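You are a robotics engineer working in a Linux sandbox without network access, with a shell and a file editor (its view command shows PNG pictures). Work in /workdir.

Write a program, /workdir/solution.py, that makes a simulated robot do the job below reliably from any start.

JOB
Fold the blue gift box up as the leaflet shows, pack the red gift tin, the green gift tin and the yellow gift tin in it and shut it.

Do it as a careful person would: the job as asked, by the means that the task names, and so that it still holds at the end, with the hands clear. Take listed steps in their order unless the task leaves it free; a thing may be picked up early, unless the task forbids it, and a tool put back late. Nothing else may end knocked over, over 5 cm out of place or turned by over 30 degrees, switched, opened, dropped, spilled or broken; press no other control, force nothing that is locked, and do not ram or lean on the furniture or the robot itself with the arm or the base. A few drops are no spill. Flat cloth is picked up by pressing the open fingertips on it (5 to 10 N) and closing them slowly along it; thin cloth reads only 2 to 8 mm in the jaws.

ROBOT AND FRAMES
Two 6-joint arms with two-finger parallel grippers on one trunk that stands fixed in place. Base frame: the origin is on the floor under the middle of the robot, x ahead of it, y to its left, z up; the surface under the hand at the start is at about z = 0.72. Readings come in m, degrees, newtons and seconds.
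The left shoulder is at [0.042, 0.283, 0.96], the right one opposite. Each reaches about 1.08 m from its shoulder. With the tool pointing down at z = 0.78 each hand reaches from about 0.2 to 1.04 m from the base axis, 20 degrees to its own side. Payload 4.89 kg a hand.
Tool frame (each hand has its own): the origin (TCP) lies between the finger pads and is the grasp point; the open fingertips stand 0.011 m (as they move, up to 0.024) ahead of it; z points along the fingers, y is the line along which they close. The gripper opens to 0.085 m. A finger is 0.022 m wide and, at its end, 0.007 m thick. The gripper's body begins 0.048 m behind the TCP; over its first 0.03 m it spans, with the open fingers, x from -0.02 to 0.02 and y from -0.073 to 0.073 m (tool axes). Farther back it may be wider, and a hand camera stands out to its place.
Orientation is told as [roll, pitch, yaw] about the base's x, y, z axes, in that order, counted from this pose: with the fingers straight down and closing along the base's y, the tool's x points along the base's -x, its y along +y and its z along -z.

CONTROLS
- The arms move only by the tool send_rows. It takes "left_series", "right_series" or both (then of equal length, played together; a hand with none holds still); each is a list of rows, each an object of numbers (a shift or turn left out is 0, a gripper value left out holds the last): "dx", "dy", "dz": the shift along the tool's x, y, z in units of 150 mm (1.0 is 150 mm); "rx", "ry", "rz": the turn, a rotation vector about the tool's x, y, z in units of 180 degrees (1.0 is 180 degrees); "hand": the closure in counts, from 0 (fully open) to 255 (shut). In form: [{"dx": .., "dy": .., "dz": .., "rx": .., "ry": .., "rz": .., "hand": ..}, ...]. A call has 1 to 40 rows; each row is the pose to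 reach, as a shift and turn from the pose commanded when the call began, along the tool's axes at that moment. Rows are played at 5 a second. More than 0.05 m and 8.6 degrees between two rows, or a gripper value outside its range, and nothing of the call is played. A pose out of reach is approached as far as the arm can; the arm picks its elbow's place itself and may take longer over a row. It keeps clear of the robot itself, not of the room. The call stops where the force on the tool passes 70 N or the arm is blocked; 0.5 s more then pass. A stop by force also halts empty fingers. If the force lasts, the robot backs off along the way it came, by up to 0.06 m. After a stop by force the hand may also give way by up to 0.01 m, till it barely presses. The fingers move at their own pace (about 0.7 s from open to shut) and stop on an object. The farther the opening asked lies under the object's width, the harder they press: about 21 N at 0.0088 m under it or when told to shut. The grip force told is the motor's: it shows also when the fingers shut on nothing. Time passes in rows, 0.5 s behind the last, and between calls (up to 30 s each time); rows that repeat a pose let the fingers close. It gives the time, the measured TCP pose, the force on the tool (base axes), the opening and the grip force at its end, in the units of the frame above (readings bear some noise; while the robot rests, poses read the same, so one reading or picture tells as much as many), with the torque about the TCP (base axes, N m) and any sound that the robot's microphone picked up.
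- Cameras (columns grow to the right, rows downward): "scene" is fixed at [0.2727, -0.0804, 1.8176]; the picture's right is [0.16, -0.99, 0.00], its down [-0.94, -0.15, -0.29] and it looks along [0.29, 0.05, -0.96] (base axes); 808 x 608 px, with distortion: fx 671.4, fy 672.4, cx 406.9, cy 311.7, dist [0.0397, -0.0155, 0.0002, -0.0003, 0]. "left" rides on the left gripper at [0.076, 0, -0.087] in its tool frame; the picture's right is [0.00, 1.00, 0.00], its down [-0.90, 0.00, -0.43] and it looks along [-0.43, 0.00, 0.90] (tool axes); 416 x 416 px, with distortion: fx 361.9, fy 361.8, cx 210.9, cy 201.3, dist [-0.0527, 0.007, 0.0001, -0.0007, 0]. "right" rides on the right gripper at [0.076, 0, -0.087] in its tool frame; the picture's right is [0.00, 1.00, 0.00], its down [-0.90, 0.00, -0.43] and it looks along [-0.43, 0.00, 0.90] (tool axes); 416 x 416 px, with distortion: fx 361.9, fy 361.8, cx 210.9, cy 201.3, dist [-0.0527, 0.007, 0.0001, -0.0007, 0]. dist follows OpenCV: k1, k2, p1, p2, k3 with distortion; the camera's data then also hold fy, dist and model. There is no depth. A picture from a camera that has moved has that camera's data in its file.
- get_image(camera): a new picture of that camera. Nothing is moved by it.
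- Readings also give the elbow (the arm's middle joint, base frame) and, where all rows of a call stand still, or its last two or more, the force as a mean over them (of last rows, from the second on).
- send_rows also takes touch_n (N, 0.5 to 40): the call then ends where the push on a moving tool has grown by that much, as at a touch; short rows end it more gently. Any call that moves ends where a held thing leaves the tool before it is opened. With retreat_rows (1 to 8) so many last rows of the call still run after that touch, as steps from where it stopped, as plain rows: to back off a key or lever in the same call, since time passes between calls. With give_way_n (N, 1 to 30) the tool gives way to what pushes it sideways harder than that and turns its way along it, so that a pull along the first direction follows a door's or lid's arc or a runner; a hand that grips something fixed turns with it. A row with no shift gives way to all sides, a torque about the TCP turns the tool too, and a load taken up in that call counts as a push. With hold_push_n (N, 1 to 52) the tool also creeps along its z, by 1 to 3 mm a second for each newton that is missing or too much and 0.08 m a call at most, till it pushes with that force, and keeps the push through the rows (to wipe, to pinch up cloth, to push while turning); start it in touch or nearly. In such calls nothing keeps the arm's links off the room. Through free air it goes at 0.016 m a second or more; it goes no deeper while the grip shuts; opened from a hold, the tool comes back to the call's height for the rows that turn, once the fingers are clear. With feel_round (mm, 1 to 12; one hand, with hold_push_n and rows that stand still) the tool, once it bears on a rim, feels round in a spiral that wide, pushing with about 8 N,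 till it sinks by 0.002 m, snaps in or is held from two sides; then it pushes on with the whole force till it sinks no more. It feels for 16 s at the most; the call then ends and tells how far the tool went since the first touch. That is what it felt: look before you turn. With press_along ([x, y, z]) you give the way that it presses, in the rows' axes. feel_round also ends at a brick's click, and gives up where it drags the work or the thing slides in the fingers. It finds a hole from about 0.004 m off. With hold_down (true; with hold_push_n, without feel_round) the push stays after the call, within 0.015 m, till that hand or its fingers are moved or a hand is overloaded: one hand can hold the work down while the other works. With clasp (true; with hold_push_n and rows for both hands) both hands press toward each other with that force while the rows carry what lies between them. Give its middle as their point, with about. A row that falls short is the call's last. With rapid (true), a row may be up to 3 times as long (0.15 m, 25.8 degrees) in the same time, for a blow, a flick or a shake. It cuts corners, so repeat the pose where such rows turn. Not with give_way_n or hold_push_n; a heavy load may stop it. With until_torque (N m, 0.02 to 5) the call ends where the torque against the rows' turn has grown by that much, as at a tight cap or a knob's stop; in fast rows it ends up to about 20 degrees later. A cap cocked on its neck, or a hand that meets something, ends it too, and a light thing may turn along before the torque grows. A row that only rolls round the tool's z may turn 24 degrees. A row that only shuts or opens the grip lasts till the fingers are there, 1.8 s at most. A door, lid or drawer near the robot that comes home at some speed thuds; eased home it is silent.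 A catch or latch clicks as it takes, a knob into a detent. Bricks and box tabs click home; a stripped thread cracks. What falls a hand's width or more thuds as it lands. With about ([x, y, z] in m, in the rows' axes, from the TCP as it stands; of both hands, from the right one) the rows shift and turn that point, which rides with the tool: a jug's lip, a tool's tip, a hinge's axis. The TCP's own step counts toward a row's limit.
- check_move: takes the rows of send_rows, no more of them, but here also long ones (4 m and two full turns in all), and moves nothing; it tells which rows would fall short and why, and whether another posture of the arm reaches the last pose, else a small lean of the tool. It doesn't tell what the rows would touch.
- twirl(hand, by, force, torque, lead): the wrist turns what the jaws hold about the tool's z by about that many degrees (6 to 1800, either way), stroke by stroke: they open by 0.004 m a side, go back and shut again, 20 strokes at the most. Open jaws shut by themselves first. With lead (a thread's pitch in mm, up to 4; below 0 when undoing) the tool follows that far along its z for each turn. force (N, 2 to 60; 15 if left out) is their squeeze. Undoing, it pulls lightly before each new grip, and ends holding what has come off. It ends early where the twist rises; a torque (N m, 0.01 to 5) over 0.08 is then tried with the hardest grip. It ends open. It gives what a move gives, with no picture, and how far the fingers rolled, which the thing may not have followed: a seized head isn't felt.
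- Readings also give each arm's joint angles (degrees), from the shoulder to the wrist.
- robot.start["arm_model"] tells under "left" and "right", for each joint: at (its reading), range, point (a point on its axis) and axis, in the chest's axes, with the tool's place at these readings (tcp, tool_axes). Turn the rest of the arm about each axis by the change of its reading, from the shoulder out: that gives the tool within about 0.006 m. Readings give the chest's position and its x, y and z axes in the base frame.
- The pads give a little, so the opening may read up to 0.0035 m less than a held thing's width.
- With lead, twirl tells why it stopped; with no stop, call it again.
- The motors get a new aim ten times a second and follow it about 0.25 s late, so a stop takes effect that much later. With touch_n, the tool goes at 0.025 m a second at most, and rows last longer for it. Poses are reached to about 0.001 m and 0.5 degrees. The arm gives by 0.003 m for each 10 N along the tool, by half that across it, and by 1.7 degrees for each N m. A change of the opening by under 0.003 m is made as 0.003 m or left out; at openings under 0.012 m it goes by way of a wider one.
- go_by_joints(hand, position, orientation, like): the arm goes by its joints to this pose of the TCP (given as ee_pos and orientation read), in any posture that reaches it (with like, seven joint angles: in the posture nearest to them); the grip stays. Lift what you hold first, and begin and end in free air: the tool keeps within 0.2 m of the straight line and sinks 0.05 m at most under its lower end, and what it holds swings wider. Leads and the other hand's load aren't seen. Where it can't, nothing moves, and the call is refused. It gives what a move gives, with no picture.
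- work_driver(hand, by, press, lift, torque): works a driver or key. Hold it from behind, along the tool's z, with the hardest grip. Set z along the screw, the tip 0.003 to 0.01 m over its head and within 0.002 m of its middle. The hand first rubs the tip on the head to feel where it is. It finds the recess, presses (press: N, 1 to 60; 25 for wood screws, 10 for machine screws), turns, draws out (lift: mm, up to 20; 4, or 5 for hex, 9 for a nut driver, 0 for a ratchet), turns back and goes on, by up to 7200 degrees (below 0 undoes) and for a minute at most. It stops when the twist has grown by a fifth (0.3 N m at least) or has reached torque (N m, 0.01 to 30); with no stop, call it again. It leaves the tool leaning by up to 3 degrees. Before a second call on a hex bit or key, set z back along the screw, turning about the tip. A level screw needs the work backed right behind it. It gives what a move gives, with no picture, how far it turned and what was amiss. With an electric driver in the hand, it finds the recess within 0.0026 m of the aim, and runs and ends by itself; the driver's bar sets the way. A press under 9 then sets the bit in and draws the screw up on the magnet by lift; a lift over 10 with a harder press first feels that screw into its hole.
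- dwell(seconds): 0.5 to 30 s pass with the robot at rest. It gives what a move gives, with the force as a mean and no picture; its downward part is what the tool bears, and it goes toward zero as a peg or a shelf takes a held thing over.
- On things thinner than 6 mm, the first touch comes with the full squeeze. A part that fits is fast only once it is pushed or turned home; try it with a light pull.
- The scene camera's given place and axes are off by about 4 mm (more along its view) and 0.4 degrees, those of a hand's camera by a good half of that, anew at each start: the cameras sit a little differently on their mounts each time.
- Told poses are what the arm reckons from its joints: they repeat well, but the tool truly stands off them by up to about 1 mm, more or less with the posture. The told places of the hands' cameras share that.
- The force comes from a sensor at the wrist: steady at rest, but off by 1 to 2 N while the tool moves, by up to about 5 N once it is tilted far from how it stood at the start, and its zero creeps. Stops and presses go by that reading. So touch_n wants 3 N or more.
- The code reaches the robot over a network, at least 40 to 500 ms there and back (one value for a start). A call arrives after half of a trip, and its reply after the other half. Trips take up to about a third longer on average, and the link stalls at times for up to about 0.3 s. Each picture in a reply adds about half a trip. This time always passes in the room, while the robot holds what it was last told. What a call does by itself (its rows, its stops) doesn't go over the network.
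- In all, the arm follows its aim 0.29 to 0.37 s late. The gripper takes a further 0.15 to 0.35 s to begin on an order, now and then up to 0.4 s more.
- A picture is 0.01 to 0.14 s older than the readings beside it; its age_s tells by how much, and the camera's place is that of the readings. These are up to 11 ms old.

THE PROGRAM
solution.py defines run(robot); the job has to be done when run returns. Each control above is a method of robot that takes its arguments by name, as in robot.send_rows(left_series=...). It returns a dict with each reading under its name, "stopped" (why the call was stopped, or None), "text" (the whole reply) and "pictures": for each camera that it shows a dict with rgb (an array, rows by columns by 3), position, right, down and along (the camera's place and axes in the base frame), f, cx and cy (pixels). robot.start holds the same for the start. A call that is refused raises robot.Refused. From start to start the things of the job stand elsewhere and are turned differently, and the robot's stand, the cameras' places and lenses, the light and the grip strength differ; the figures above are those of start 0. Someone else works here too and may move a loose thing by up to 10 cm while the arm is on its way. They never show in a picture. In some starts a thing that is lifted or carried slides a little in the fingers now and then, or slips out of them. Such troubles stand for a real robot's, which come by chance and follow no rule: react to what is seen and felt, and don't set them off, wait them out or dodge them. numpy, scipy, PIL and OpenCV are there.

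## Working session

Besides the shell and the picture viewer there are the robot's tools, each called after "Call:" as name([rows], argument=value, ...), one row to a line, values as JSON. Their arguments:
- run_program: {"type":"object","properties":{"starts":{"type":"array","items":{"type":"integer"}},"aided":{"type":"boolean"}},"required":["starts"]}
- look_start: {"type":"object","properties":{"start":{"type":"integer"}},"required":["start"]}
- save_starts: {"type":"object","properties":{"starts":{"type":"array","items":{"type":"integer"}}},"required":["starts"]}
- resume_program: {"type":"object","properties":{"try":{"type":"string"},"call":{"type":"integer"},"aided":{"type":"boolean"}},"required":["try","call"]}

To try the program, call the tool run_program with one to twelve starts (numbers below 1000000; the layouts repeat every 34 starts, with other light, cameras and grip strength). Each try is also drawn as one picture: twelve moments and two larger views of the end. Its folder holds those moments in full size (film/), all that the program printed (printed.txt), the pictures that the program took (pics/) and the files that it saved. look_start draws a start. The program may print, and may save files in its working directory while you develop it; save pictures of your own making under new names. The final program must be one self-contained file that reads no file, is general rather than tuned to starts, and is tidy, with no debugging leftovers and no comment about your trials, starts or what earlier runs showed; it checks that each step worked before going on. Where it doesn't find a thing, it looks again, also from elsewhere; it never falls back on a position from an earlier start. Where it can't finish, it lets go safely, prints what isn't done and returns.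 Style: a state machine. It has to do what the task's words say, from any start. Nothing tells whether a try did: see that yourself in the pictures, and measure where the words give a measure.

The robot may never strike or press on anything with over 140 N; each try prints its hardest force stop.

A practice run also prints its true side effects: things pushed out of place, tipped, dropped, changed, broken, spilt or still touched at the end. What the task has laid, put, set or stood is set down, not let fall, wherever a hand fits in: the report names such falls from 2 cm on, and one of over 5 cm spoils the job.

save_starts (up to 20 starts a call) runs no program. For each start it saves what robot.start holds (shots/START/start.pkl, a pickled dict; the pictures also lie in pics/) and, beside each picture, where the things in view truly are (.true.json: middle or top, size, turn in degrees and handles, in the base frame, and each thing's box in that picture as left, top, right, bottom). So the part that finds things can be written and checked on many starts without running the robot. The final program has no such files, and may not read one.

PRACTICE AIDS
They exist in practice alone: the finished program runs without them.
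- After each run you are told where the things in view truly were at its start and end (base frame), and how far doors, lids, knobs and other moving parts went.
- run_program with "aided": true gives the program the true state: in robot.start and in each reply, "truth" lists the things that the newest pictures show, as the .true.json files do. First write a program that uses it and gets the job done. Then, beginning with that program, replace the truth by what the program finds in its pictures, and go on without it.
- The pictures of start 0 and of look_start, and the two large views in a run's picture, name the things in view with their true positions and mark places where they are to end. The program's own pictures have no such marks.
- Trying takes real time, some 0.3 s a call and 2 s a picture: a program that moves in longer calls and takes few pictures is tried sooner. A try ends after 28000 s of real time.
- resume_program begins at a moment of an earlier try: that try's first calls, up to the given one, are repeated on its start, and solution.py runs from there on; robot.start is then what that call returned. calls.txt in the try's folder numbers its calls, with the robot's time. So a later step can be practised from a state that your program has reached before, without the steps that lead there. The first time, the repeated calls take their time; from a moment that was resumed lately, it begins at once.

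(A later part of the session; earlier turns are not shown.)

View /workdir/v/a.png

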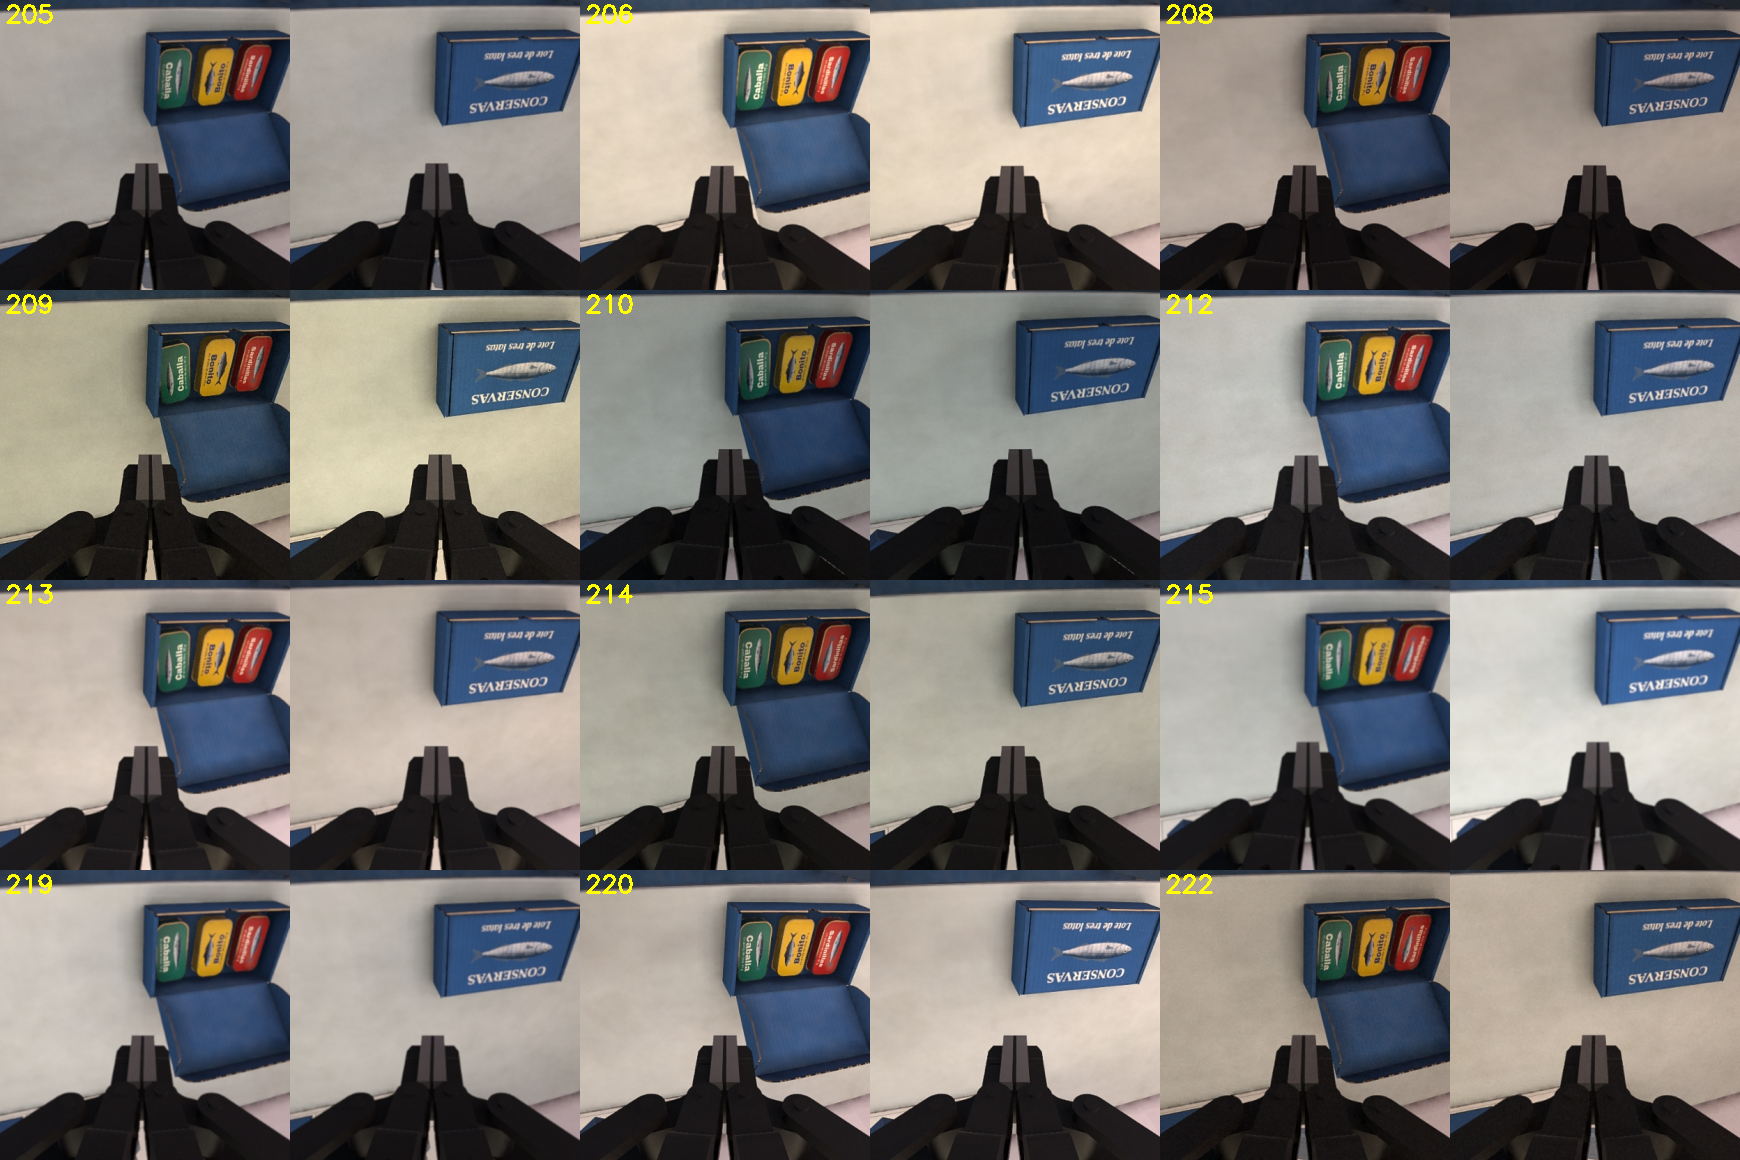

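Call:
run_program(starts=[223,224,225,226,229,231,232,233,235,237], aided=false)

```text
start 223: the program ran to its end; ended at 649 s after 233 calls; force stops 0; side effects: none; picture: runs/038_start223/film.png
truly, at the start (base frame, m): blue gift box middle [0.683, -0.044, 0.721], turned -104.0 degrees; red gift tin middle [0.69, -0.343, 0.731], turned -60.0 degrees; blue gift box inside top [0.687, -0.045, 0.722], turned -104.0 degrees; green gift tin middle [0.823, -0.28, 0.731], turned -42.0 degrees; yellow gift tin middle [0.767, 0.435, 0.731], turned -101.0 degrees; blue gift box left front ear middle [0.63, 0.117, 0.721], turned to -0.0 degrees (shut 90.0, open 0.0); blue gift box left inner wall middle [0.732, 0.148, 0.721], turned to 0.0 degrees (shut 90.0, open 0.0); blue gift box left wall top middle [0.725, 0.121, 0.721], turned to 0.0 degrees (shut 90.0, open 0.0); blue gift box left outer wall middle [0.718, 0.094, 0.721], turned to 0.0 degrees (shut 90.0, open 0.0); blue gift box left back ear middle [0.806, 0.072, 0.721], turned to 0.0 degrees (shut 90.0, open 0.0); blue gift box front wall middle [0.594, -0.021, 0.721], turned to 0.0 degrees (shut 90.0, open 0.0); blue gift box right inner wall middle [0.634, -0.236, 0.721], turned to 0.0 degrees (shut 90.0, open 0.0); blue gift box right wall top middle [0.641, -0.209, 0.721], turned to 0.0 degrees (shut 90.0, open 0.0); blue gift box right outer wall middle [0.648, -0.181, 0.721], turned to 0.0 degrees (shut 90.0, open 0.0); blue gift box right front ear middle [0.56, -0.16, 0.721], turned to -0.0 degrees (shut 90.0, open 0.0); blue gift box right back ear middle [0.735, -0.204, 0.721], turned to 0.0 degrees (shut 90.0, open 0.0)
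truly, at the end (base frame, m): blue gift box right wall top middle [0.65, -0.115, 0.773], turned to 92.5 degrees (shut 90.0, open 0.0); blue gift box left wall top middle [0.652, 0.113, 0.773], turned to 95.2 degrees (shut 90.0, open 0.0); blue gift box right front ear middle [0.613, -0.114, 0.746], turned to 89.6 degrees (shut 90.0, open 0.0); blue gift box left lid wing middle [0.649, 0.107, 0.751], turned to 88.8 degrees (shut 90.0, open 0.0); blue gift box right lid wing middle [0.647, -0.109, 0.751], turned to 88.8 degrees (shut 90.0, open 0.0); blue gift box left outer wall middle [0.652, 0.115, 0.747], turned to 89.5 degrees (shut 90.0, open 0.0); blue gift box right outer wall middle [0.65, -0.117, 0.747], turned to 89.5 degrees (shut 90.0, open 0.0); blue gift box right inner wall middle [0.65, -0.112, 0.747], turned to 86.7 degrees (shut 90.0, open 0.0); blue gift box left inner wall middle [0.652, 0.11, 0.747], turned to 84.0 degrees (shut 90.0, open 0.0); blue gift box lid middle [0.651, -0.001, 0.771], turned to 90.9 degrees (shut 90.0, open 0.0); blue gift box front wall middle [0.585, 0.0, 0.747], turned to 89.2 degrees (shut 90.0, open 0.0); blue gift box tuck flap middle [0.587, 0.0, 0.746], turned to 88.6 degrees (shut 90.0, open 0.0); blue gift box back wall middle [0.717, -0.001, 0.747], turned to 90.9 degrees (shut 90.0, open 0.0)
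truly, parts that move: blue gift box left front ear turns from 90 (shut) to 0 (open) degrees: -0 at the start, -69.8 to 146.4 on the way, 89.6 at the end; blue gift box left inner wall turns from 90 (shut) to 0 (open) degrees: 0 at the start, 0 to 135.9 on the way, 84 at the end; blue gift box left wall top turns from 90 (shut) to 0 (open) degrees: 0 at the start, 0 to 96.4 on the way, 95.2 at the end; blue gift box left outer wall turns from 90 (shut) to 0 (open) degrees: 0 at the start, 0 to 90.6 on the way, 89.5 at the end; blue gift box left back ear turns from 90 (shut) to 0 (open) degrees: 0 at the start, -24 to 144.1 on the way, 89.6 at the end; blue gift box front wall turns from 90 (shut) to 0 (open) degrees: 0 at the start, 0 to 162.3 on the way, 89.2 at the end; blue gift box right inner wall turns from 90 (shut) to 0 (open) degrees: 0 at the start, 0 to 138 on the way, 86.7 at the end; blue gift box right wall top turns from 90 (shut) to 0 (open) degrees: 0 at the start, 0 to 94.9 on the way, 92.5 at the end
Done: the box is folded, packed and shut.

start 224: the program ran to its end; ended at 664 s after 243 calls; force stops 0; side effects: none; picture: runs/038_start224/film.png
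truly, at the start (base frame, m): blue gift box middle [0.652, 0.0, 0.721], turned -63.0 degrees; red gift tin middle [0.732, -0.256, 0.731], turned 30.0 degrees; blue gift box inside top [0.656, 0.002, 0.722], turned -63.0 degrees; green gift tin middle [0.867, -0.224, 0.731], turned -174.0 degrees; yellow gift tin middle [0.907, 0.364, 0.731], turned 17.0 degrees; blue gift box left inner wall middle [0.561, 0.176, 0.721], turned to 0.0 degrees (shut 90.0, open 0.0); blue gift box left back ear middle [0.667, 0.168, 0.721], turned to 0.0 degrees (shut 90.0, open 0.0); blue gift box left wall top middle [0.574, 0.151, 0.721], turned to 0.0 degrees (shut 90.0, open 0.0); blue gift box left outer wall middle [0.587, 0.126, 0.721], turned to 0.0 degrees (shut 90.0, open 0.0); blue gift box left lid wing middle [0.759, 0.198, 0.721], turned to 0.0 degrees (shut 90.0, open 0.0); blue gift box left front ear middle [0.506, 0.085, 0.721], turned to -0.0 degrees (shut 90.0, open 0.0); blue gift box right front ear middle [0.638, -0.169, 0.721], turned to -0.0 degrees (shut 90.0, open 0.0); blue gift box back wall middle [0.734, 0.042, 0.721], turned to -0.0 degrees (shut 90.0, open 0.0); blue gift box right inner wall middle [0.744, -0.176, 0.721], turned to 0.0 degrees (shut 90.0, open 0.0); blue gift box lid middle [0.815, 0.084, 0.721], turned to 0.0 degrees (shut 90.0, open 0.0); blue gift box right wall top middle [0.731, -0.151, 0.721], turned to 0.0 degrees (shut 90.0, open 0.0)
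truly, at the end (base frame, m): blue gift box lid middle [0.565, -0.067, 0.772], turned to 91.4 degrees (shut 90.0, open 0.0); blue gift box back wall middle [0.569, -0.132, 0.747], turned to 89.8 degrees (shut 90.0, open 0.0); blue gift box right wall top middle [0.451, -0.072, 0.773], turned to 91.1 degrees (shut 90.0, open 0.0); blue gift box right lid wing middle [0.457, -0.07, 0.752], turned to 88.8 degrees (shut 90.0, open 0.0); blue gift box right outer wall middle [0.449, -0.072, 0.747], turned to 89.5 degrees (shut 90.0, open 0.0); blue gift box left wall top middle [0.679, -0.059, 0.773], turned to 93.3 degrees (shut 90.0, open 0.0); blue gift box left lid wing middle [0.673, -0.058, 0.752], turned to 89.2 degrees (shut 90.0, open 0.0); blue gift box left inner wall middle [0.676, -0.059, 0.747], turned to 85.9 degrees (shut 90.0, open 0.0); blue gift box tuck flap middle [0.561, -0.002, 0.747], turned to 88.1 degrees (shut 90.0, open 0.0); blue gift box left outer wall middle [0.681, -0.059, 0.747], turned to 89.5 degrees (shut 90.0, open 0.0); blue gift box front wall middle [0.561, 0.0, 0.747], turned to 90.7 degrees (shut 90.0, open 0.0)
truly, parts that move: blue gift box left inner wall turns from 90 (shut) to 0 (open) degrees: 0 at the start, -0.8 to 133 on the way, 85.9 at the end; blue gift box left back ear turns from 90 (shut) to 0 (open) degrees: 0 at the start, -22.4 to 143.1 on the way, 89.6 at the end; blue gift box left wall top turns from 90 (shut) to 0 (open) degrees: 0 at the start, 0 to 95.4 on the way, 93.3 at the end; blue gift box left outer wall turns from 90 (shut) to 0 (open) degrees: 0 at the start, 0 to 90.5 on the way, 89.5 at the end; blue gift box left lid wing turns from 90 (shut) to 0 (open) degrees: 0 at the start, 0 to 170.4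 on the way, 89.2 at the end; blue gift box left front ear turns from 90 (shut) to 0 (open) degrees: -0 at the start, -70.8 to 147.4 on the way, 89.6 at the end; blue gift box right front ear turns from 90 (shut) to 0 (open) degrees: -0 at the start, -70.8 to 146.9 on the way, 89.6 at the end; blue gift box back wall turns from 90 (shut) to 0 (open) degrees: -0 at the start, -1 to 153.3 on the way, 89.8 at the end
Done: the box is folded, packed and shut.

start 225: the program ran to its end; ended at 633 s after 233 calls; force stops 0; side effects: none; picture: runs/038_start225/film.png
truly, at the start (base frame, m): blue gift box middle [0.707, 0.037, 0.721], turned -70.0 degrees; red gift tin middle [0.694, -0.283, 0.731], turned 96.0 degrees; blue gift box inside top [0.711, 0.038, 0.722], turned -70.0 degrees; green gift tin middle [0.85, -0.297, 0.731], turned 57.0 degrees; yellow gift tin middle [0.675, 0.36, 0.731], turned -89.0 degrees; blue gift box left inner wall middle [0.64, 0.224, 0.721], turned to 0.0 degrees (shut 90.0, open 0.0); blue gift box left wall top middle [0.65, 0.197, 0.721], turned to 0.0 degrees (shut 90.0, open 0.0); blue gift box left outer wall middle [0.659, 0.171, 0.721], turned to 0.0 degrees (shut 90.0, open 0.0); blue gift box left back ear middle [0.744, 0.202, 0.721], turned to 0.0 degrees (shut 90.0, open 0.0); blue gift box left front ear middle [0.574, 0.141, 0.721], turned to -0.0 degrees (shut 90.0, open 0.0); blue gift box right inner wall middle [0.774, -0.149, 0.721], turned to 0.0 degrees (shut 90.0, open 0.0); blue gift box right front ear middle [0.67, -0.128, 0.721], turned to -0.0 degrees (shut 90.0, open 0.0); blue gift box right wall top middle [0.765, -0.123, 0.721], turned to 0.0 degrees (shut 90.0, open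 0.0); blue gift box left lid wing middle [0.84, 0.22, 0.721], turned to 0.0 degrees (shut 90.0, open 0.0); blue gift box right outer wall middle [0.755, -0.096, 0.721], turned to 0.0 degrees (shut 90.0, open 0.0); blue gift box back wall middle [0.794, 0.068, 0.721], turned to -0.0 degrees (shut 90.0, open 0.0)
truly, at the end (base frame, m): blue gift box left wall top middle [0.647, 0.113, 0.773], turned to 95.3 degrees (shut 90.0, open 0.0); blue gift box right wall top middle [0.644, -0.115, 0.773], turned to 87.6 degrees (shut 90.0, open 0.0); blue gift box left front ear middle [0.61, 0.113, 0.746], turned to 89.6 degrees (shut 90.0, open 0.0); blue gift box left lid wing middle [0.644, 0.107, 0.751], turned to 88.8 degrees (shut 90.0, open 0.0); blue gift box right lid wing middle [0.641, -0.108, 0.751], turned to 89.8 degrees (shut 90.0, open 0.0); blue gift box left outer wall middle [0.647, 0.115, 0.747], turned to 89.5 degrees (shut 90.0, open 0.0); blue gift box right outer wall middle [0.644, -0.117, 0.747], turned to 89.5 degrees (shut 90.0, open 0.0); blue gift box left inner wall middle [0.647, 0.11, 0.747], turned to 83.9 degrees (shut 90.0, open 0.0); blue gift box right inner wall middle [0.644, -0.112, 0.748], turned to 91.6 degrees (shut 90.0, open 0.0); blue gift box lid middle [0.645, -0.001, 0.771], turned to 90.5 degrees (shut 90.0, open 0.0); blue gift box front wall middle [0.579, 0.0, 0.747], turned to 89.2 degrees (shut 90.0, open 0.0); blue gift box tuck flap middle [0.581, 0.0, 0.746], turned to 89.0 degrees (shut 90.0, open 0.0); blue gift box back wall middle [0.711, -0.002, 0.747], turned to 91.3 degrees (shut 90.0, open 0.0)
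truly, parts that move: blue gift box left inner wall turns from 90 (shut) to 0 (open) degrees: 0 at the start, -0.2 to 135.1 on the way, 83.9 at the end; blue gift box left wall top turns from 90 (shut) to 0 (open) degrees: 0 at the start, 0 to 96.1 on the way, 95.3 at the end; blue gift box left outer wall turns from 90 (shut) to 0 (open) degrees: 0 at the start, 0 to 90.6 on the way, 89.5 at the end; blue gift box left back ear turns from 90 (shut) to 0 (open) degrees: 0 at the start, -23.8 to 142.2 on the way, 89.6 at the end; blue gift box left front ear turns from 90 (shut) to 0 (open) degrees: -0 at the start, -67 to 146.6 on the way, 89.6 at the end; blue gift box right inner wall turns from 90 (shut) to 0 (open) degrees: 0 at the start, -0.2 to 137.2 on the way, 91.6 at the end; blue gift box right front ear turns from 90 (shut) to 0 (open) degrees: -0 at the start, -67 to 149 on the way, 89.6 at the end; blue gift box right wall top turns from 90 (shut) to 0 (open) degrees: 0 at the start, 0 to 94.7 on the way, 87.6 at the end
clear_tins: the jaws missed the tin
Done: the box is folded, packed and shut.

start 226: the program ran to its end; ended at 686 s after 244 calls; force stops 0; side effects: none; picture: runs/038_start226/film.png
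truly, at the start (base frame, m): blue gift box middle [0.636, 0.117, 0.721], turned -64.0 degrees; red gift tin middle [0.617, -0.206, 0.731], turned -53.0 degrees; blue gift box inside top [0.64, 0.119, 0.722], turned -64.0 degrees; green gift tin middle [0.761, -0.158, 0.731], turned -106.0 degrees; yellow gift tin middle [0.717, 0.568, 0.731], turned 131.0 degrees; blue gift box right front ear middle [0.617, -0.051, 0.721], turned to -0.0 degrees (shut 90.0, open 0.0); blue gift box left lid wing middle [0.749, 0.312, 0.721], turned to 0.0 degrees (shut 90.0, open 0.0); blue gift box right inner wall middle [0.722, -0.061, 0.721], turned to 0.0 degrees (shut 90.0, open 0.0); blue gift box left back ear middle [0.656, 0.285, 0.721], turned to 0.0 degrees (shut 90.0, open 0.0); blue gift box right wall top middle [0.71, -0.036, 0.721], turned to 0.0 degrees (shut 90.0, open 0.0); blue gift box right outer wall middle [0.698, -0.011, 0.721], turned to 0.0 degrees (shut 90.0, open 0.0); blue gift box left wall top middle [0.562, 0.27, 0.721], turned to 0.0 degrees (shut 90.0, open 0.0); blue gift box lid middle [0.801, 0.197, 0.721], turned to 0.0 degrees (shut 90.0, open 0.0); blue gift box left outer wall middle [0.574, 0.245, 0.721], turned to 0.0 degrees (shut 90.0, open 0.0); blue gift box left inner wall middle [0.55, 0.296, 0.721], turned to 0.0 degrees (shut 90.0, open 0.0); blue gift box back wall middle [0.719, 0.157, 0.721], turned to -0.0 degrees (shut 90.0, open 0.0)
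truly, at the end (base frame, m): blue gift box right wall top middle [0.598, -0.114, 0.773], turned to 92.8 degrees (shut 90.0, open 0.0); blue gift box left wall top middle [0.605, 0.113, 0.773], turned to 95.4 degrees (shut 90.0, open 0.0); blue gift box left front ear middle [0.568, 0.114, 0.746], turned to 89.6 degrees (shut 90.0, open 0.0); blue gift box left lid wing middle [0.602, 0.107, 0.751], turned to 89.0 degrees (shut 90.0, open 0.0); blue gift box right lid wing middle [0.595, -0.108, 0.751], turned to 90.9 degrees (shut 90.0, open 0.0); blue gift box right outer wall middle [0.598, -0.117, 0.747], turned to 89.5 degrees (shut 90.0, open 0.0); blue gift box left outer wall middle [0.605, 0.115, 0.747], turned to 89.5 degrees (shut 90.0, open 0.0); blue gift box right inner wall middle [0.598, -0.112, 0.747], turned to 86.4 degrees (shut 90.0, open 0.0); blue gift box left inner wall middle [0.605, 0.11, 0.747], turned to 83.8 degrees (shut 90.0, open 0.0); blue gift box lid middle [0.601, -0.001, 0.771], turned to 90.6 degrees (shut 90.0, open 0.0); blue gift box front wall middle [0.535, 0.001, 0.747], turned to 89.2 degrees (shut 90.0, open 0.0); blue gift box tuck flap middle [0.537, 0.001, 0.746], turned to 89.0 degrees (shut 90.0, open 0.0); blue gift box back wall middle [0.667, -0.003, 0.747], turned to 91.2 degrees (shut 90.0, open 0.0)
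truly, parts that move: blue gift box right front ear turns from 90 (shut) to 0 (open) degrees: -0 at the start, -70.2 to 147.9 on the way, 89.6 at the end; blue gift box left lid wing turns from 90 (shut) to 0 (open) degrees: 0 at the start, 0 to 169.2 on the way, 89 at the end; blue gift box right inner wall turns from 90 (shut) to 0 (open) degrees: 0 at the start, -0.1 to 137.2 on the way, 86.4 at the end; blue gift box left back ear turns from 90 (shut) to 0 (open) degrees: 0 at the start, -23.7 to 143.7 on the way, 89.6 at the end; blue gift box right wall top turns from 90 (shut) to 0 (open) degrees: 0 at the start, 0 to 95.3 on the way, 92.8 at the end; blue gift box right outer wall turns from 90 (shut) to 0 (open) degrees: 0 at the start, -0.1 to 91.3 on the way, 89.5 at the end; blue gift box left wall top turns from 90 (shut) to 0 (open) degrees: 0 at the start, 0 to 96.6 on the way, 95.4 at the end; blue gift box lid turns from 90 (shut) to 0 (open) degrees: 0 at the start, -74.9 to 90.6 on the way, 90.6 at the end
Done: the box is folded, packed and shut.

start 229: the program ran to its end; ended at 670 s after 226 calls; force stops 0; side effects: none; picture: runs/038_start229/film.png
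truly, at the start (base frame, m): blue gift box middle [0.684, -0.045, 0.721], turned -104.0 degrees; red gift tin middle [0.906, -0.251, 0.732], turned -158.0 degrees; blue gift box inside top [0.688, -0.045, 0.722], turned -104.0 degrees; green gift tin middle [0.81, -0.396, 0.731], turned 146.0 degrees; yellow gift tin middle [0.759, 0.342, 0.731], turned -26.0 degrees; blue gift box left front ear middle [0.63, 0.116, 0.721], turned to -0.0 degrees (shut 90.0, open 0.0); blue gift box left outer wall middle [0.718, 0.093, 0.721], turned to 0.0 degrees (shut 90.0, open 0.0); blue gift box left wall top middle [0.725, 0.121, 0.721], turned to -0.0 degrees (shut 90.0, open 0.0); blue gift box right inner wall middle [0.637, -0.237, 0.721], turned to 0.0 degrees (shut 90.0, open 0.0); blue gift box left inner wall middle [0.731, 0.148, 0.721], turned to 0.0 degrees (shut 90.0, open 0.0); blue gift box right front ear middle [0.562, -0.162, 0.721], turned to -0.0 degrees (shut 90.0, open 0.0); blue gift box right wall top middle [0.643, -0.21, 0.721], turned to 0.0 degrees (shut 90.0, open 0.0); blue gift box front wall middle [0.595, -0.023, 0.721], turned to 0.0 degrees (shut 90.0, open 0.0); blue gift box right outer wall middle [0.65, -0.182, 0.721], turned to 0.0 degrees (shut 90.0, open 0.0); blue gift box left back ear middle [0.806, 0.072, 0.721], turned to 0.0 degrees (shut 90.0, open 0.0); blue gift box right back ear middle [0.738, -0.205, 0.721], turned to 0.0 degrees (shut 90.0, open 0.0)
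truly, at the end (base frame, m): blue gift box right wall top middle [0.649, -0.113, 0.773], turned to 93.4 degrees (shut 90.0, open 0.0); blue gift box left wall top middle [0.651, 0.114, 0.773], turned to 95.2 degrees (shut 90.0, open 0.0); blue gift box right front ear middle [0.612, -0.113, 0.746], turned to 89.6 degrees (shut 90.0, open 0.0); blue gift box right lid wing middle [0.647, -0.107, 0.751], turned to 89.5 degrees (shut 90.0, open 0.0); blue gift box left lid wing middle [0.648, 0.108, 0.751], turned to 88.8 degrees (shut 90.0, open 0.0); blue gift box right outer wall middle [0.649, -0.115, 0.747], turned to 89.5 degrees (shut 90.0, open 0.0); blue gift box left outer wall middle [0.651, 0.117, 0.747], turned to 89.5 degrees (shut 90.0, open 0.0); blue gift box right inner wall middle [0.649, -0.11, 0.747], turned to 85.8 degrees (shut 90.0, open 0.0); blue gift box left inner wall middle [0.651, 0.111, 0.747], turned to 83.9 degrees (shut 90.0, open 0.0); blue gift box lid middle [0.65, 0.001, 0.771], turned to 91.0 degrees (shut 90.0, open 0.0); blue gift box front wall middle [0.584, 0.001, 0.747], turned to 89.2 degrees (shut 90.0, open 0.0); blue gift box tuck flap middle [0.586, 0.001, 0.746], turned to 88.5 degrees (shut 90.0, open 0.0); blue gift box back wall middle [0.716, 0.0, 0.747], turned to 90.8 degrees (shut 90.0, open 0.0)
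truly, parts that move: blue gift box left front ear turns from 90 (shut) to 0 (open) degrees: -0 at the start, -68.5 to 148.1 on the way, 89.6 at the end; blue gift box left outer wall turns from 90 (shut) to 0 (open) degrees: 0 at the start, 0 to 90.5 on the way, 89.5 at the end; blue gift box left wall top turns from 90 (shut) to 0 (open) degrees: -0 at the start, -0 to 96.9 on the way, 95.2 at the end; blue gift box right inner wall turns from 90 (shut) to 0 (open) degrees: 0 at the start, 0 to 135 on the way, 85.8 at the end; blue gift box left inner wall turns from 90 (shut) to 0 (open) degrees: 0 at the start, -0.5 to 132.3 on the way, 83.9 at the end; blue gift box right front ear turns from 90 (shut) to 0 (open) degrees: -0 at the start, -68.5 to 148.2 on the way, 89.6 at the end; blue gift box right wall top turns from 90 (shut) to 0 (open) degrees: 0 at the start, 0 to 96.1 on the way, 93.4 at the end; blue gift box front wall turns from 90 (shut) to 0 (open) degrees: 0 at the start, 0 to 161.8 on the way, 89.2 at the end
Done: the box is folded, packed and shut.

start 231: the program ran to its end; ended at 666 s after 231 calls; force stops 0; side effects: none; picture: runs/038_start231/film.png
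truly, at the start (base frame, m): blue gift box middle [0.73, 0.091, 0.721], turned -82.0 degrees; red gift tin middle [0.593, -0.29, 0.731], turned 8.0 degrees; blue gift box inside top [0.734, 0.091, 0.722], turned -82.0 degrees; green gift tin middle [0.778, -0.318, 0.731], turned 23.0 degrees; yellow gift tin middle [0.745, 0.358, 0.731], turned 154.0 degrees; blue gift box left front ear middle [0.62, 0.219, 0.721], turned to -0.0 degrees (shut 90.0, open 0.0); blue gift box left inner wall middle [0.702, 0.287, 0.721], turned to 0.0 degrees (shut 90.0, open 0.0); blue gift box left wall top middle [0.706, 0.259, 0.721], turned to 0.0 degrees (shut 90.0, open 0.0); blue gift box left outer wall middle [0.71, 0.231, 0.721], turned to 0.0 degrees (shut 90.0, open 0.0); blue gift box left back ear middle [0.799, 0.245, 0.721], turned to 0.0 degrees (shut 90.0, open 0.0); blue gift box front wall middle [0.639, 0.078, 0.721], turned to 0.0 degrees (shut 90.0, open 0.0); blue gift box right front ear middle [0.66, -0.064, 0.721], turned to -0.0 degrees (shut 90.0, open 0.0); blue gift box back wall middle [0.821, 0.104, 0.721], turned to -0.0 degrees (shut 90.0, open 0.0); blue gift box left lid wing middle [0.896, 0.243, 0.721], turned to 0.0 degrees (shut 90.0, open 0.0); blue gift box right inner wall middle [0.758, -0.106, 0.721], turned to 0.0 degrees (shut 90.0, open 0.0); blue gift box right wall top middle [0.754, -0.078, 0.721], turned to 0.0 degrees (shut 90.0, open 0.0)
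truly, at the end (base frame, m): blue gift box inside top [0.601, 0.0, 0.722], turned -92.0 degrees; blue gift box right wall top middle [0.593, -0.114, 0.773], turned to 93.7 degrees (shut 90.0, open 0.0); blue gift box left wall top middle [0.6, 0.113, 0.773], turned to 95.4 degrees (shut 90.0, open 0.0); blue gift box right lid wing middle [0.591, -0.108, 0.751], turned to 89.3 degrees (shut 90.0, open 0.0); blue gift box left lid wing middle [0.597, 0.108, 0.751], turned to 88.8 degrees (shut 90.0, open 0.0); blue gift box right outer wall middle [0.593, -0.116, 0.747], turned to 89.5 degrees (shut 90.0, open 0.0); blue gift box left outer wall middle [0.6, 0.116, 0.747], turned to 89.5 degrees (shut 90.0, open 0.0); blue gift box right inner wall middle [0.594, -0.111, 0.747], turned to 85.5 degrees (shut 90.0, open 0.0); blue gift box left inner wall middle [0.6, 0.111, 0.747], turned to 83.8 degrees (shut 90.0, open 0.0); blue gift box lid middle [0.597, 0.0, 0.771], turned to 90.8 degrees (shut 90.0, open 0.0); blue gift box front wall middle [0.53, 0.002, 0.747], turned to 89.2 degrees (shut 90.0, open 0.0); blue gift box tuck flap middle [0.532, 0.002, 0.746], turned to 88.7 degrees (shut 90.0, open 0.0); blue gift box back wall middle [0.662, -0.002, 0.747], turned to 91.0 degrees (shut 90.0, open 0.0)
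truly, parts that move: blue gift box left front ear turns from 90 (shut) to 0 (open) degrees: -0 at the start, -69.1 to 148.9 on the way, 89.6 at the end; blue gift box left inner wall turns from 90 (shut) to 0 (open) degrees: 0 at the start, 0 to 135.5 on the way, 83.8 at the end; blue gift box left wall top turns from 90 (shut) to 0 (open) degrees: 0 at the start, 0 to 96.4 on the way, 95.4 at the end; blue gift box left outer wall turns from 90 (shut) to 0 (open) degrees: 0 at the start, 0 to 90.6 on the way, 89.5 at the end; blue gift box left back ear turns from 90 (shut) to 0 (open) degrees: 0 at the start, -24.7 to 145.7 on the way, 89.6 at the end; blue gift box front wall turns from 90 (shut) to 0 (open) degrees: 0 at the start, 0 to 162.1 on the way, 89.2 at the end; blue gift box right front ear turns from 90 (shut) to 0 (open) degrees: -0 at the start, -69.1 to 147.8 on the way, 89.6 at the end; blue gift box back wall turns from 90 (shut) to 0 (open) degrees: -0 at the start, -1 to 154.4 on the way, 91 at the end
Done: the box is folded, packed and shut.

start 232: the program ran to its end; ended at 665 s after 217 calls; force stops 0; side effects: none; picture: runs/038_start232/film.png
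truly, at the start (base frame, m): blue gift box middle [0.701, 0.0, 0.721], turned -67.0 degrees; red gift tin middle [0.65, -0.34, 0.731], turned -11.0 degrees; blue gift box inside top [0.705, 0.002, 0.722], turned -67.0 degrees; green gift tin middle [0.782, -0.313, 0.731], turned -32.0 degrees; yellow gift tin middle [0.699, 0.425, 0.731], turned 48.0 degrees; blue gift box left front ear middle [0.562, 0.096, 0.721], turned to -0.0 degrees (shut 90.0, open 0.0); blue gift box left inner wall middle [0.624, 0.183, 0.721], turned to 0.0 degrees (shut 90.0, open 0.0); blue gift box left wall top middle [0.635, 0.157, 0.721], turned to 0.0 degrees (shut 90.0, open 0.0); blue gift box left outer wall middle [0.646, 0.131, 0.721], turned to 0.0 degrees (shut 90.0, open 0.0); blue gift box left back ear middle [0.729, 0.167, 0.721], turned to 0.0 degrees (shut 90.0, open 0.0); blue gift box front wall middle [0.617, -0.036, 0.721], turned to 0.0 degrees (shut 90.0, open 0.0); blue gift box right front ear middle [0.673, -0.166, 0.721], turned to -0.0 degrees (shut 90.0, open 0.0); blue gift box back wall middle [0.786, 0.036, 0.721], turned to -0.0 degrees (shut 90.0, open 0.0); blue gift box left lid wing middle [0.823, 0.19, 0.721], turned to 0.0 degrees (shut 90.0, open 0.0); blue gift box right inner wall middle [0.778, -0.182, 0.721], turned to 0.0 degrees (shut 90.0, open 0.0); blue gift box right wall top middle [0.767, -0.157, 0.721], turned to 0.0 degrees (shut 90.0, open 0.0)
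truly, at the end (base frame, m): blue gift box right wall top middle [0.65, -0.114, 0.773], turned to 94.8 degrees (shut 90.0, open 0.0); blue gift box left wall top middle [0.651, 0.113, 0.773], turned to 93.9 degrees (shut 90.0, open 0.0); blue gift box right front ear middle [0.613, -0.114, 0.746], turned to 89.6 degrees (shut 90.0, open 0.0); blue gift box right lid wing middle [0.647, -0.108, 0.751], turned to 88.8 degrees (shut 90.0, open 0.0); blue gift box left lid wing middle [0.648, 0.107, 0.751], turned to 88.8 degrees (shut 90.0, open 0.0); blue gift box right outer wall middle [0.65, -0.116, 0.747], turned to 89.5 degrees (shut 90.0, open 0.0); blue gift box left outer wall middle [0.651, 0.116, 0.747], turned to 89.5 degrees (shut 90.0, open 0.0); blue gift box right inner wall middle [0.65, -0.111, 0.747], turned to 84.4 degrees (shut 90.0, open 0.0); blue gift box left inner wall middle [0.651, 0.11, 0.747], turned to 85.3 degrees (shut 90.0, open 0.0); blue gift box lid middle [0.651, 0.0, 0.771], turned to 91.0 degrees (shut 90.0, open 0.0); blue gift box front wall middle [0.584, 0.0, 0.747], turned to 89.3 degrees (shut 90.0, open 0.0); blue gift box tuck flap middle [0.586, 0.0, 0.746], turned to 88.5 degrees (shut 90.0, open 0.0); blue gift box back wall middle [0.716, -0.001, 0.747], turned to 90.8 degrees (shut 90.0, open 0.0)
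truly, parts that move: blue gift box left front ear turns from 90 (shut) to 0 (open) degrees: -0 at the start, -71.5 to 147.5 on the way, 89.6 at the end; blue gift box left inner wall turns from 90 (shut) to 0 (open) degrees: 0 at the start, 0 to 136.4 on the way, 85.3 at the end; blue gift box left wall top turns from 90 (shut) to 0 (open) degrees: 0 at the start, 0 to 95.3 on the way, 93.9 at the end; blue gift box left outer wall turns from 90 (shut) to 0 (open) degrees: 0 at the start, 0 to 90.6 on the way, 89.5 at the end; blue gift box left back ear turns from 90 (shut) to 0 (open) degrees: 0 at the start, -22.6 to 144.2 on the way, 89.6 at the end; blue gift box front wall turns from 90 (shut) to 0 (open) degrees: 0 at the start, 0 to 162.6 on the way, 89.3 at the end; blue gift box right front ear turns from 90 (shut) to 0 (open) degrees: -0 at the start, -71.5 to 147.6 on the way, 89.6 at the end; blue gift box back wall turns from 90 (shut) to 0 (open) degrees: -0 at the start, -0.9 to 153.3 on the way, 90.8 at the end
Done: the box is folded, packed and shut.

start 233: the program ran to its end; ended at 599 s after 217 calls; force stops 0; side effects: none; picture: runs/038_start233/film.png
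truly, at the start (base frame, m): blue gift box middle [0.702, -0.072, 0.721], turned -46.0 degrees; red gift tin middle [0.583, -0.351, 0.731], turned -33.0 degrees; blue gift box inside top [0.705, -0.07, 0.722], turned -46.0 degrees; green gift tin middle [0.845, -0.399, 0.731], turned -68.0 degrees; yellow gift tin middle [0.632, 0.306, 0.731], turned 13.0 degrees; blue gift box left back ear middle [0.669, 0.093, 0.721], turned to 0.0 degrees (shut 90.0, open 0.0); blue gift box left inner wall middle [0.565, 0.071, 0.721], turned to 0.0 degrees (shut 90.0, open 0.0); blue gift box left wall top middle [0.584, 0.051, 0.721], turned to 0.0 degrees (shut 90.0, open 0.0); blue gift box left outer wall middle [0.604, 0.03, 0.721], turned to 0.0 degrees (shut 90.0, open 0.0); blue gift box left lid wing middle [0.749, 0.148, 0.721], turned to 0.0 degrees (shut 90.0, open 0.0); blue gift box left front ear middle [0.538, -0.032, 0.721], turned to -0.0 degrees (shut 90.0, open 0.0); blue gift box back wall middle [0.769, -0.009, 0.721], turned to -0.0 degrees (shut 90.0, open 0.0); blue gift box lid middle [0.834, 0.054, 0.721], turned to 0.0 degrees (shut 90.0, open 0.0); blue gift box right front ear middle [0.735, -0.238, 0.721], turned to -0.0 degrees (shut 90.0, open 0.0); blue gift box front wall middle [0.636, -0.136, 0.721], turned to 0.0 degrees (shut 90.0, open 0.0); blue gift box tuck flap middle [0.898, 0.115, 0.721], turned to 0.0 degrees (shut 90.0, open 0.0)
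truly, at the end (base frame, m): blue gift box left wall top middle [0.6, 0.116, 0.773], turned to 93.8 degrees (shut 90.0, open 0.0); blue gift box right wall top middle [0.601, -0.111, 0.773], turned to 90.7 degrees (shut 90.0, open 0.0); blue gift box left lid wing middle [0.597, 0.11, 0.751], turned to 88.8 degrees (shut 90.0, open 0.0); blue gift box right lid wing middle [0.598, -0.105, 0.751], turned to 88.8 degrees (shut 90.0, open 0.0); blue gift box left outer wall middle [0.6, 0.118, 0.747], turned to 89.5 degrees (shut 90.0, open 0.0); blue gift box right outer wall middle [0.601, -0.114, 0.747], turned to 89.5 degrees (shut 90.0, open 0.0); blue gift box left inner wall middle [0.6, 0.113, 0.747], turned to 85.4 degrees (shut 90.0, open 0.0); blue gift box right inner wall middle [0.601, -0.108, 0.747], turned to 88.5 degrees (shut 90.0, open 0.0); blue gift box lid middle [0.6, 0.002, 0.771], turned to 90.7 degrees (shut 90.0, open 0.0); blue gift box front wall middle [0.534, 0.002, 0.747], turned to 89.2 degrees (shut 90.0, open 0.0); blue gift box tuck flap middle [0.536, 0.002, 0.746], turned to 88.9 degrees (shut 90.0, open 0.0); blue gift box back wall middle [0.666, 0.003, 0.747], turned to 91.2 degrees (shut 90.0, open 0.0)
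truly, parts that move: blue gift box left back ear turns from 90 (shut) to 0 (open) degrees: 0 at the start, -22.8 to 143.8 on the way, 89.6 at the end; blue gift box left inner wall turns from 90 (shut) to 0 (open) degrees: 0 at the start, -0.2 to 136.7 on the way, 85.4 at the end; blue gift box left wall top turns from 90 (shut) to 0 (open) degrees: 0 at the start, 0 to 95.1 on the way, 93.8 at the end; blue gift box left outer wall turns from 90 (shut) to 0 (open) degrees: 0 at the start, 0 to 90.6 on the way, 89.5 at the end; blue gift box left lid wing turns from 90 (shut) to 0 (open) degrees: 0 at the start, 0 to 170 on the way, 88.8 at the end; blue gift box left front ear turns from 90 (shut) to 0 (open) degrees: -0 at the start, -71.8 to 146.4 on the way, 89.6 at the end; blue gift box back wall turns from 90 (shut) to 0 (open) degrees: -0 at the start, -1 to 153.4 on the way, 91.2 at the end; blue gift box lid turns from 90 (shut) to 0 (open) degrees: 0 at the start, -75.7 to 90.7 on the way, 90.7 at the end
Done: the box is folded, packed and shut.

start 235: the program ran to its end; ended at 609 s after 218 calls; force stops 0; side effects: none; picture: runs/038_start235/film.png
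truly, at the start (base frame, m): blue gift box middle [0.694, 0.019, 0.721], turned -87.0 degrees; red gift tin middle [0.671, -0.384, 0.731], turned 179.0 degrees; blue gift box inside top [0.698, 0.02, 0.722], turned -87.0 degrees; green gift tin middle [0.825, -0.295, 0.731], turned -81.0 degrees; yellow gift tin middle [0.856, 0.404, 0.731], turned 53.0 degrees; blue gift box left inner wall middle [0.685, 0.217, 0.721], turned to 0.0 degrees (shut 90.0, open 0.0); blue gift box left wall top middle [0.686, 0.189, 0.721], turned to 0.0 degrees (shut 90.0, open 0.0); blue gift box left outer wall middle [0.687, 0.161, 0.721], turned to 0.0 degrees (shut 90.0, open 0.0); blue gift box left back ear middle [0.778, 0.166, 0.721], turned to 0.0 degrees (shut 90.0, open 0.0); blue gift box left front ear middle [0.597, 0.158, 0.721], turned to -0.0 degrees (shut 90.0, open 0.0); blue gift box left lid wing middle [0.874, 0.154, 0.721], turned to 0.0 degrees (shut 90.0, open 0.0); blue gift box back wall middle [0.786, 0.023, 0.721], turned to -0.0 degrees (shut 90.0, open 0.0); blue gift box right inner wall middle [0.703, -0.179, 0.721], turned to 0.0 degrees (shut 90.0, open 0.0); blue gift box right front ear middle [0.61, -0.127, 0.721], turned to -0.0 degrees (shut 90.0, open 0.0); blue gift box right wall top middle [0.701, -0.151, 0.721], turned to 0.0 degrees (shut 90.0, open 0.0); blue gift box front wall middle [0.602, 0.015, 0.721], turned to 0.0 degrees (shut 90.0, open 0.0)
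truly, at the end (base frame, m): blue gift box right wall top middle [0.644, -0.114, 0.773], turned to 88.3 degrees (shut 90.0, open 0.0); blue gift box left wall top middle [0.647, 0.113, 0.773], turned to 94.1 degrees (shut 90.0, open 0.0); blue gift box right lid wing middle [0.642, -0.108, 0.751], turned to 90.1 degrees (shut 90.0, open 0.0); blue gift box left lid wing middle [0.644, 0.107, 0.751], turned to 88.8 degrees (shut 90.0, open 0.0); blue gift box right outer wall middle [0.644, -0.117, 0.747], turned to 89.5 degrees (shut 90.0, open 0.0); blue gift box left outer wall middle [0.647, 0.115, 0.747], turned to 89.5 degrees (shut 90.0, open 0.0); blue gift box right inner wall middle [0.644, -0.112, 0.748], turned to 90.9 degrees (shut 90.0, open 0.0); blue gift box left inner wall middle [0.647, 0.11, 0.747], turned to 85.1 degrees (shut 90.0, open 0.0); blue gift box lid middle [0.646, -0.001, 0.771], turned to 91.0 degrees (shut 90.0, open 0.0); blue gift box front wall middle [0.579, 0.0, 0.747], turned to 89.2 degrees (shut 90.0, open 0.0); blue gift box tuck flap middle [0.581, 0.0, 0.746], turned to 88.5 degrees (shut 90.0, open 0.0); blue gift box back wall middle [0.711, -0.001, 0.747], turned to 90.9 degrees (shut 90.0, open 0.0)
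truly, parts that move: blue gift box left inner wall turns from 90 (shut) to 0 (open) degrees: 0 at the start, -1.3 to 108.7 on the way, 85.1 at the end; blue gift box left wall top turns from 90 (shut) to 0 (open) degrees: 0 at the start, 0 to 95.4 on the way, 94.1 at the end; blue gift box left outer wall turns from 90 (shut) to 0 (open) degrees: 0 at the start, 0 to 90 on the way, 89.5 at the end; blue gift box left back ear turns from 90 (shut) to 0 (open) degrees: 0 at the start, -22.9 to 142.8 on the way, 89.6 at the end; blue gift box left front ear turns from 90 (shut) to 0 (open) degrees: -0 at the start, -65.2 to 147.3 on the way, 89.6 at the end; blue gift box left lid wing turns from 90 (shut) to 0 (open) degrees: 0 at the start, 0 to 169.3 on the way, 88.8 at the end; blue gift box back wall turns from 90 (shut) to 0 (open) degrees: -0 at the start, -0.9 to 153.4 on the way, 90.9 at the end; blue gift box right inner wall turns from 90 (shut) to 0 (open) degrees: 0 at the start, -0.1 to 137.3 on the way, 90.9 at the end
Done: the box is folded, packed and shut.

start 237: the program ran to its end; ended at 666 s after 210 calls; force stops 0; side effects: none; picture: runs/038_start237/film.png
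truly, at the start (base frame, m): blue gift box middle [0.671, -0.02, 0.721], turned -60.0 degrees; red gift tin middle [0.666, -0.367, 0.731], turned 53.0 degrees; blue gift box inside top [0.675, -0.018, 0.722], turned -60.0 degrees; green gift tin middle [0.813, -0.338, 0.731], turned 92.0 degrees; yellow gift tin middle [0.753, 0.294, 0.731], turned 147.0 degrees; blue gift box left inner wall middle [0.573, 0.152, 0.721], turned to 0.0 degrees (shut 90.0, open 0.0); blue gift box left wall top middle [0.587, 0.128, 0.721], turned to 0.0 degrees (shut 90.0, open 0.0); blue gift box left outer wall middle [0.601, 0.104, 0.721], turned to 0.0 degrees (shut 90.0, open 0.0); blue gift box left front ear middle [0.522, 0.059, 0.721], turned to -0.0 degrees (shut 90.0, open 0.0); blue gift box left back ear middle [0.679, 0.149, 0.721], turned to 0.0 degrees (shut 90.0, open 0.0); blue gift box right front ear middle [0.664, -0.189, 0.721], turned to -0.0 degrees (shut 90.0, open 0.0); blue gift box front wall middle [0.592, -0.065, 0.721], turned to 0.0 degrees (shut 90.0, open 0.0); blue gift box left lid wing middle [0.77, 0.183, 0.721], turned to 0.0 degrees (shut 90.0, open 0.0); blue gift box back wall middle [0.751, 0.026, 0.721], turned to -0.0 degrees (shut 90.0, open 0.0); blue gift box right inner wall middle [0.77, -0.192, 0.721], turned to 0.0 degrees (shut 90.0, open 0.0); blue gift box right wall top middle [0.756, -0.167, 0.721], turned to 0.0 degrees (shut 90.0, open 0.0)
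truly, at the end (base frame, m): blue gift box right wall top middle [0.591, -0.114, 0.773], turned to 91.3 degrees (shut 90.0, open 0.0); blue gift box left wall top middle [0.595, 0.114, 0.773], turned to 95.2 degrees (shut 90.0, open 0.0); blue gift box right lid wing middle [0.589, -0.107, 0.751], turned to 90.9 degrees (shut 90.0, open 0.0); blue gift box left lid wing middle [0.592, 0.108, 0.751], turned to 88.8 degrees (shut 90.0, open 0.0); blue gift box right outer wall middle [0.591, -0.116, 0.747], turned to 89.5 degrees (shut 90.0, open 0.0); blue gift box left outer wall middle [0.595, 0.116, 0.747], turned to 89.5 degrees (shut 90.0, open 0.0); blue gift box right inner wall middle [0.591, -0.111, 0.747], turned to 87.9 degrees (shut 90.0, open 0.0); blue gift box left inner wall middle [0.595, 0.111, 0.747], turned to 84.0 degrees (shut 90.0, open 0.0); blue gift box lid middle [0.593, 0.0, 0.771], turned to 90.7 degrees (shut 90.0, open 0.0); blue gift box front wall middle [0.527, 0.001, 0.747], turned to 89.2 degrees (shut 90.0, open 0.0); blue gift box tuck flap middle [0.529, 0.001, 0.746], turned to 88.8 degrees (shut 90.0, open 0.0); blue gift box back wall middle [0.658, -0.001, 0.747], turned to 91.1 degrees (shut 90.0, open 0.0)
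truly, parts that move: blue gift box left inner wall turns from 90 (shut) to 0 (open) degrees: 0 at the start, 0 to 136.5 on the way, 84 at the end; blue gift box left wall top turns from 90 (shut) to 0 (open) degrees: 0 at the start, 0 to 96.7 on the way, 95.2 at the end; blue gift box left outer wall turns from 90 (shut) to 0 (open) degrees: 0 at the start, 0 to 90.6 on the way, 89.5 at the end; blue gift box left front ear turns from 90 (shut) to 0 (open) degrees: -0 at the start, -64.7 to 148.2 on the way, 89.6 at the end; blue gift box left back ear turns from 90 (shut) to 0 (open) degrees: 0 at the start, -23.1 to 142.8 on the way, 89.6 at the end; blue gift box right front ear turns from 90 (shut) to 0 (open) degrees: -0 at the start, -64.7 to 149.2 on the way, 89.6 at the end; blue gift box front wall turns from 90 (shut) to 0 (open) degrees: 0 at the start, 0 to 160.8 on the way, 89.2 at the end; blue gift box left lid wing turns from 90 (shut) to 0 (open) degrees: 0 at the start, 0 to 163.6 on the way, 88.8 at the end
Done: the box is folded, packed and shut.
```

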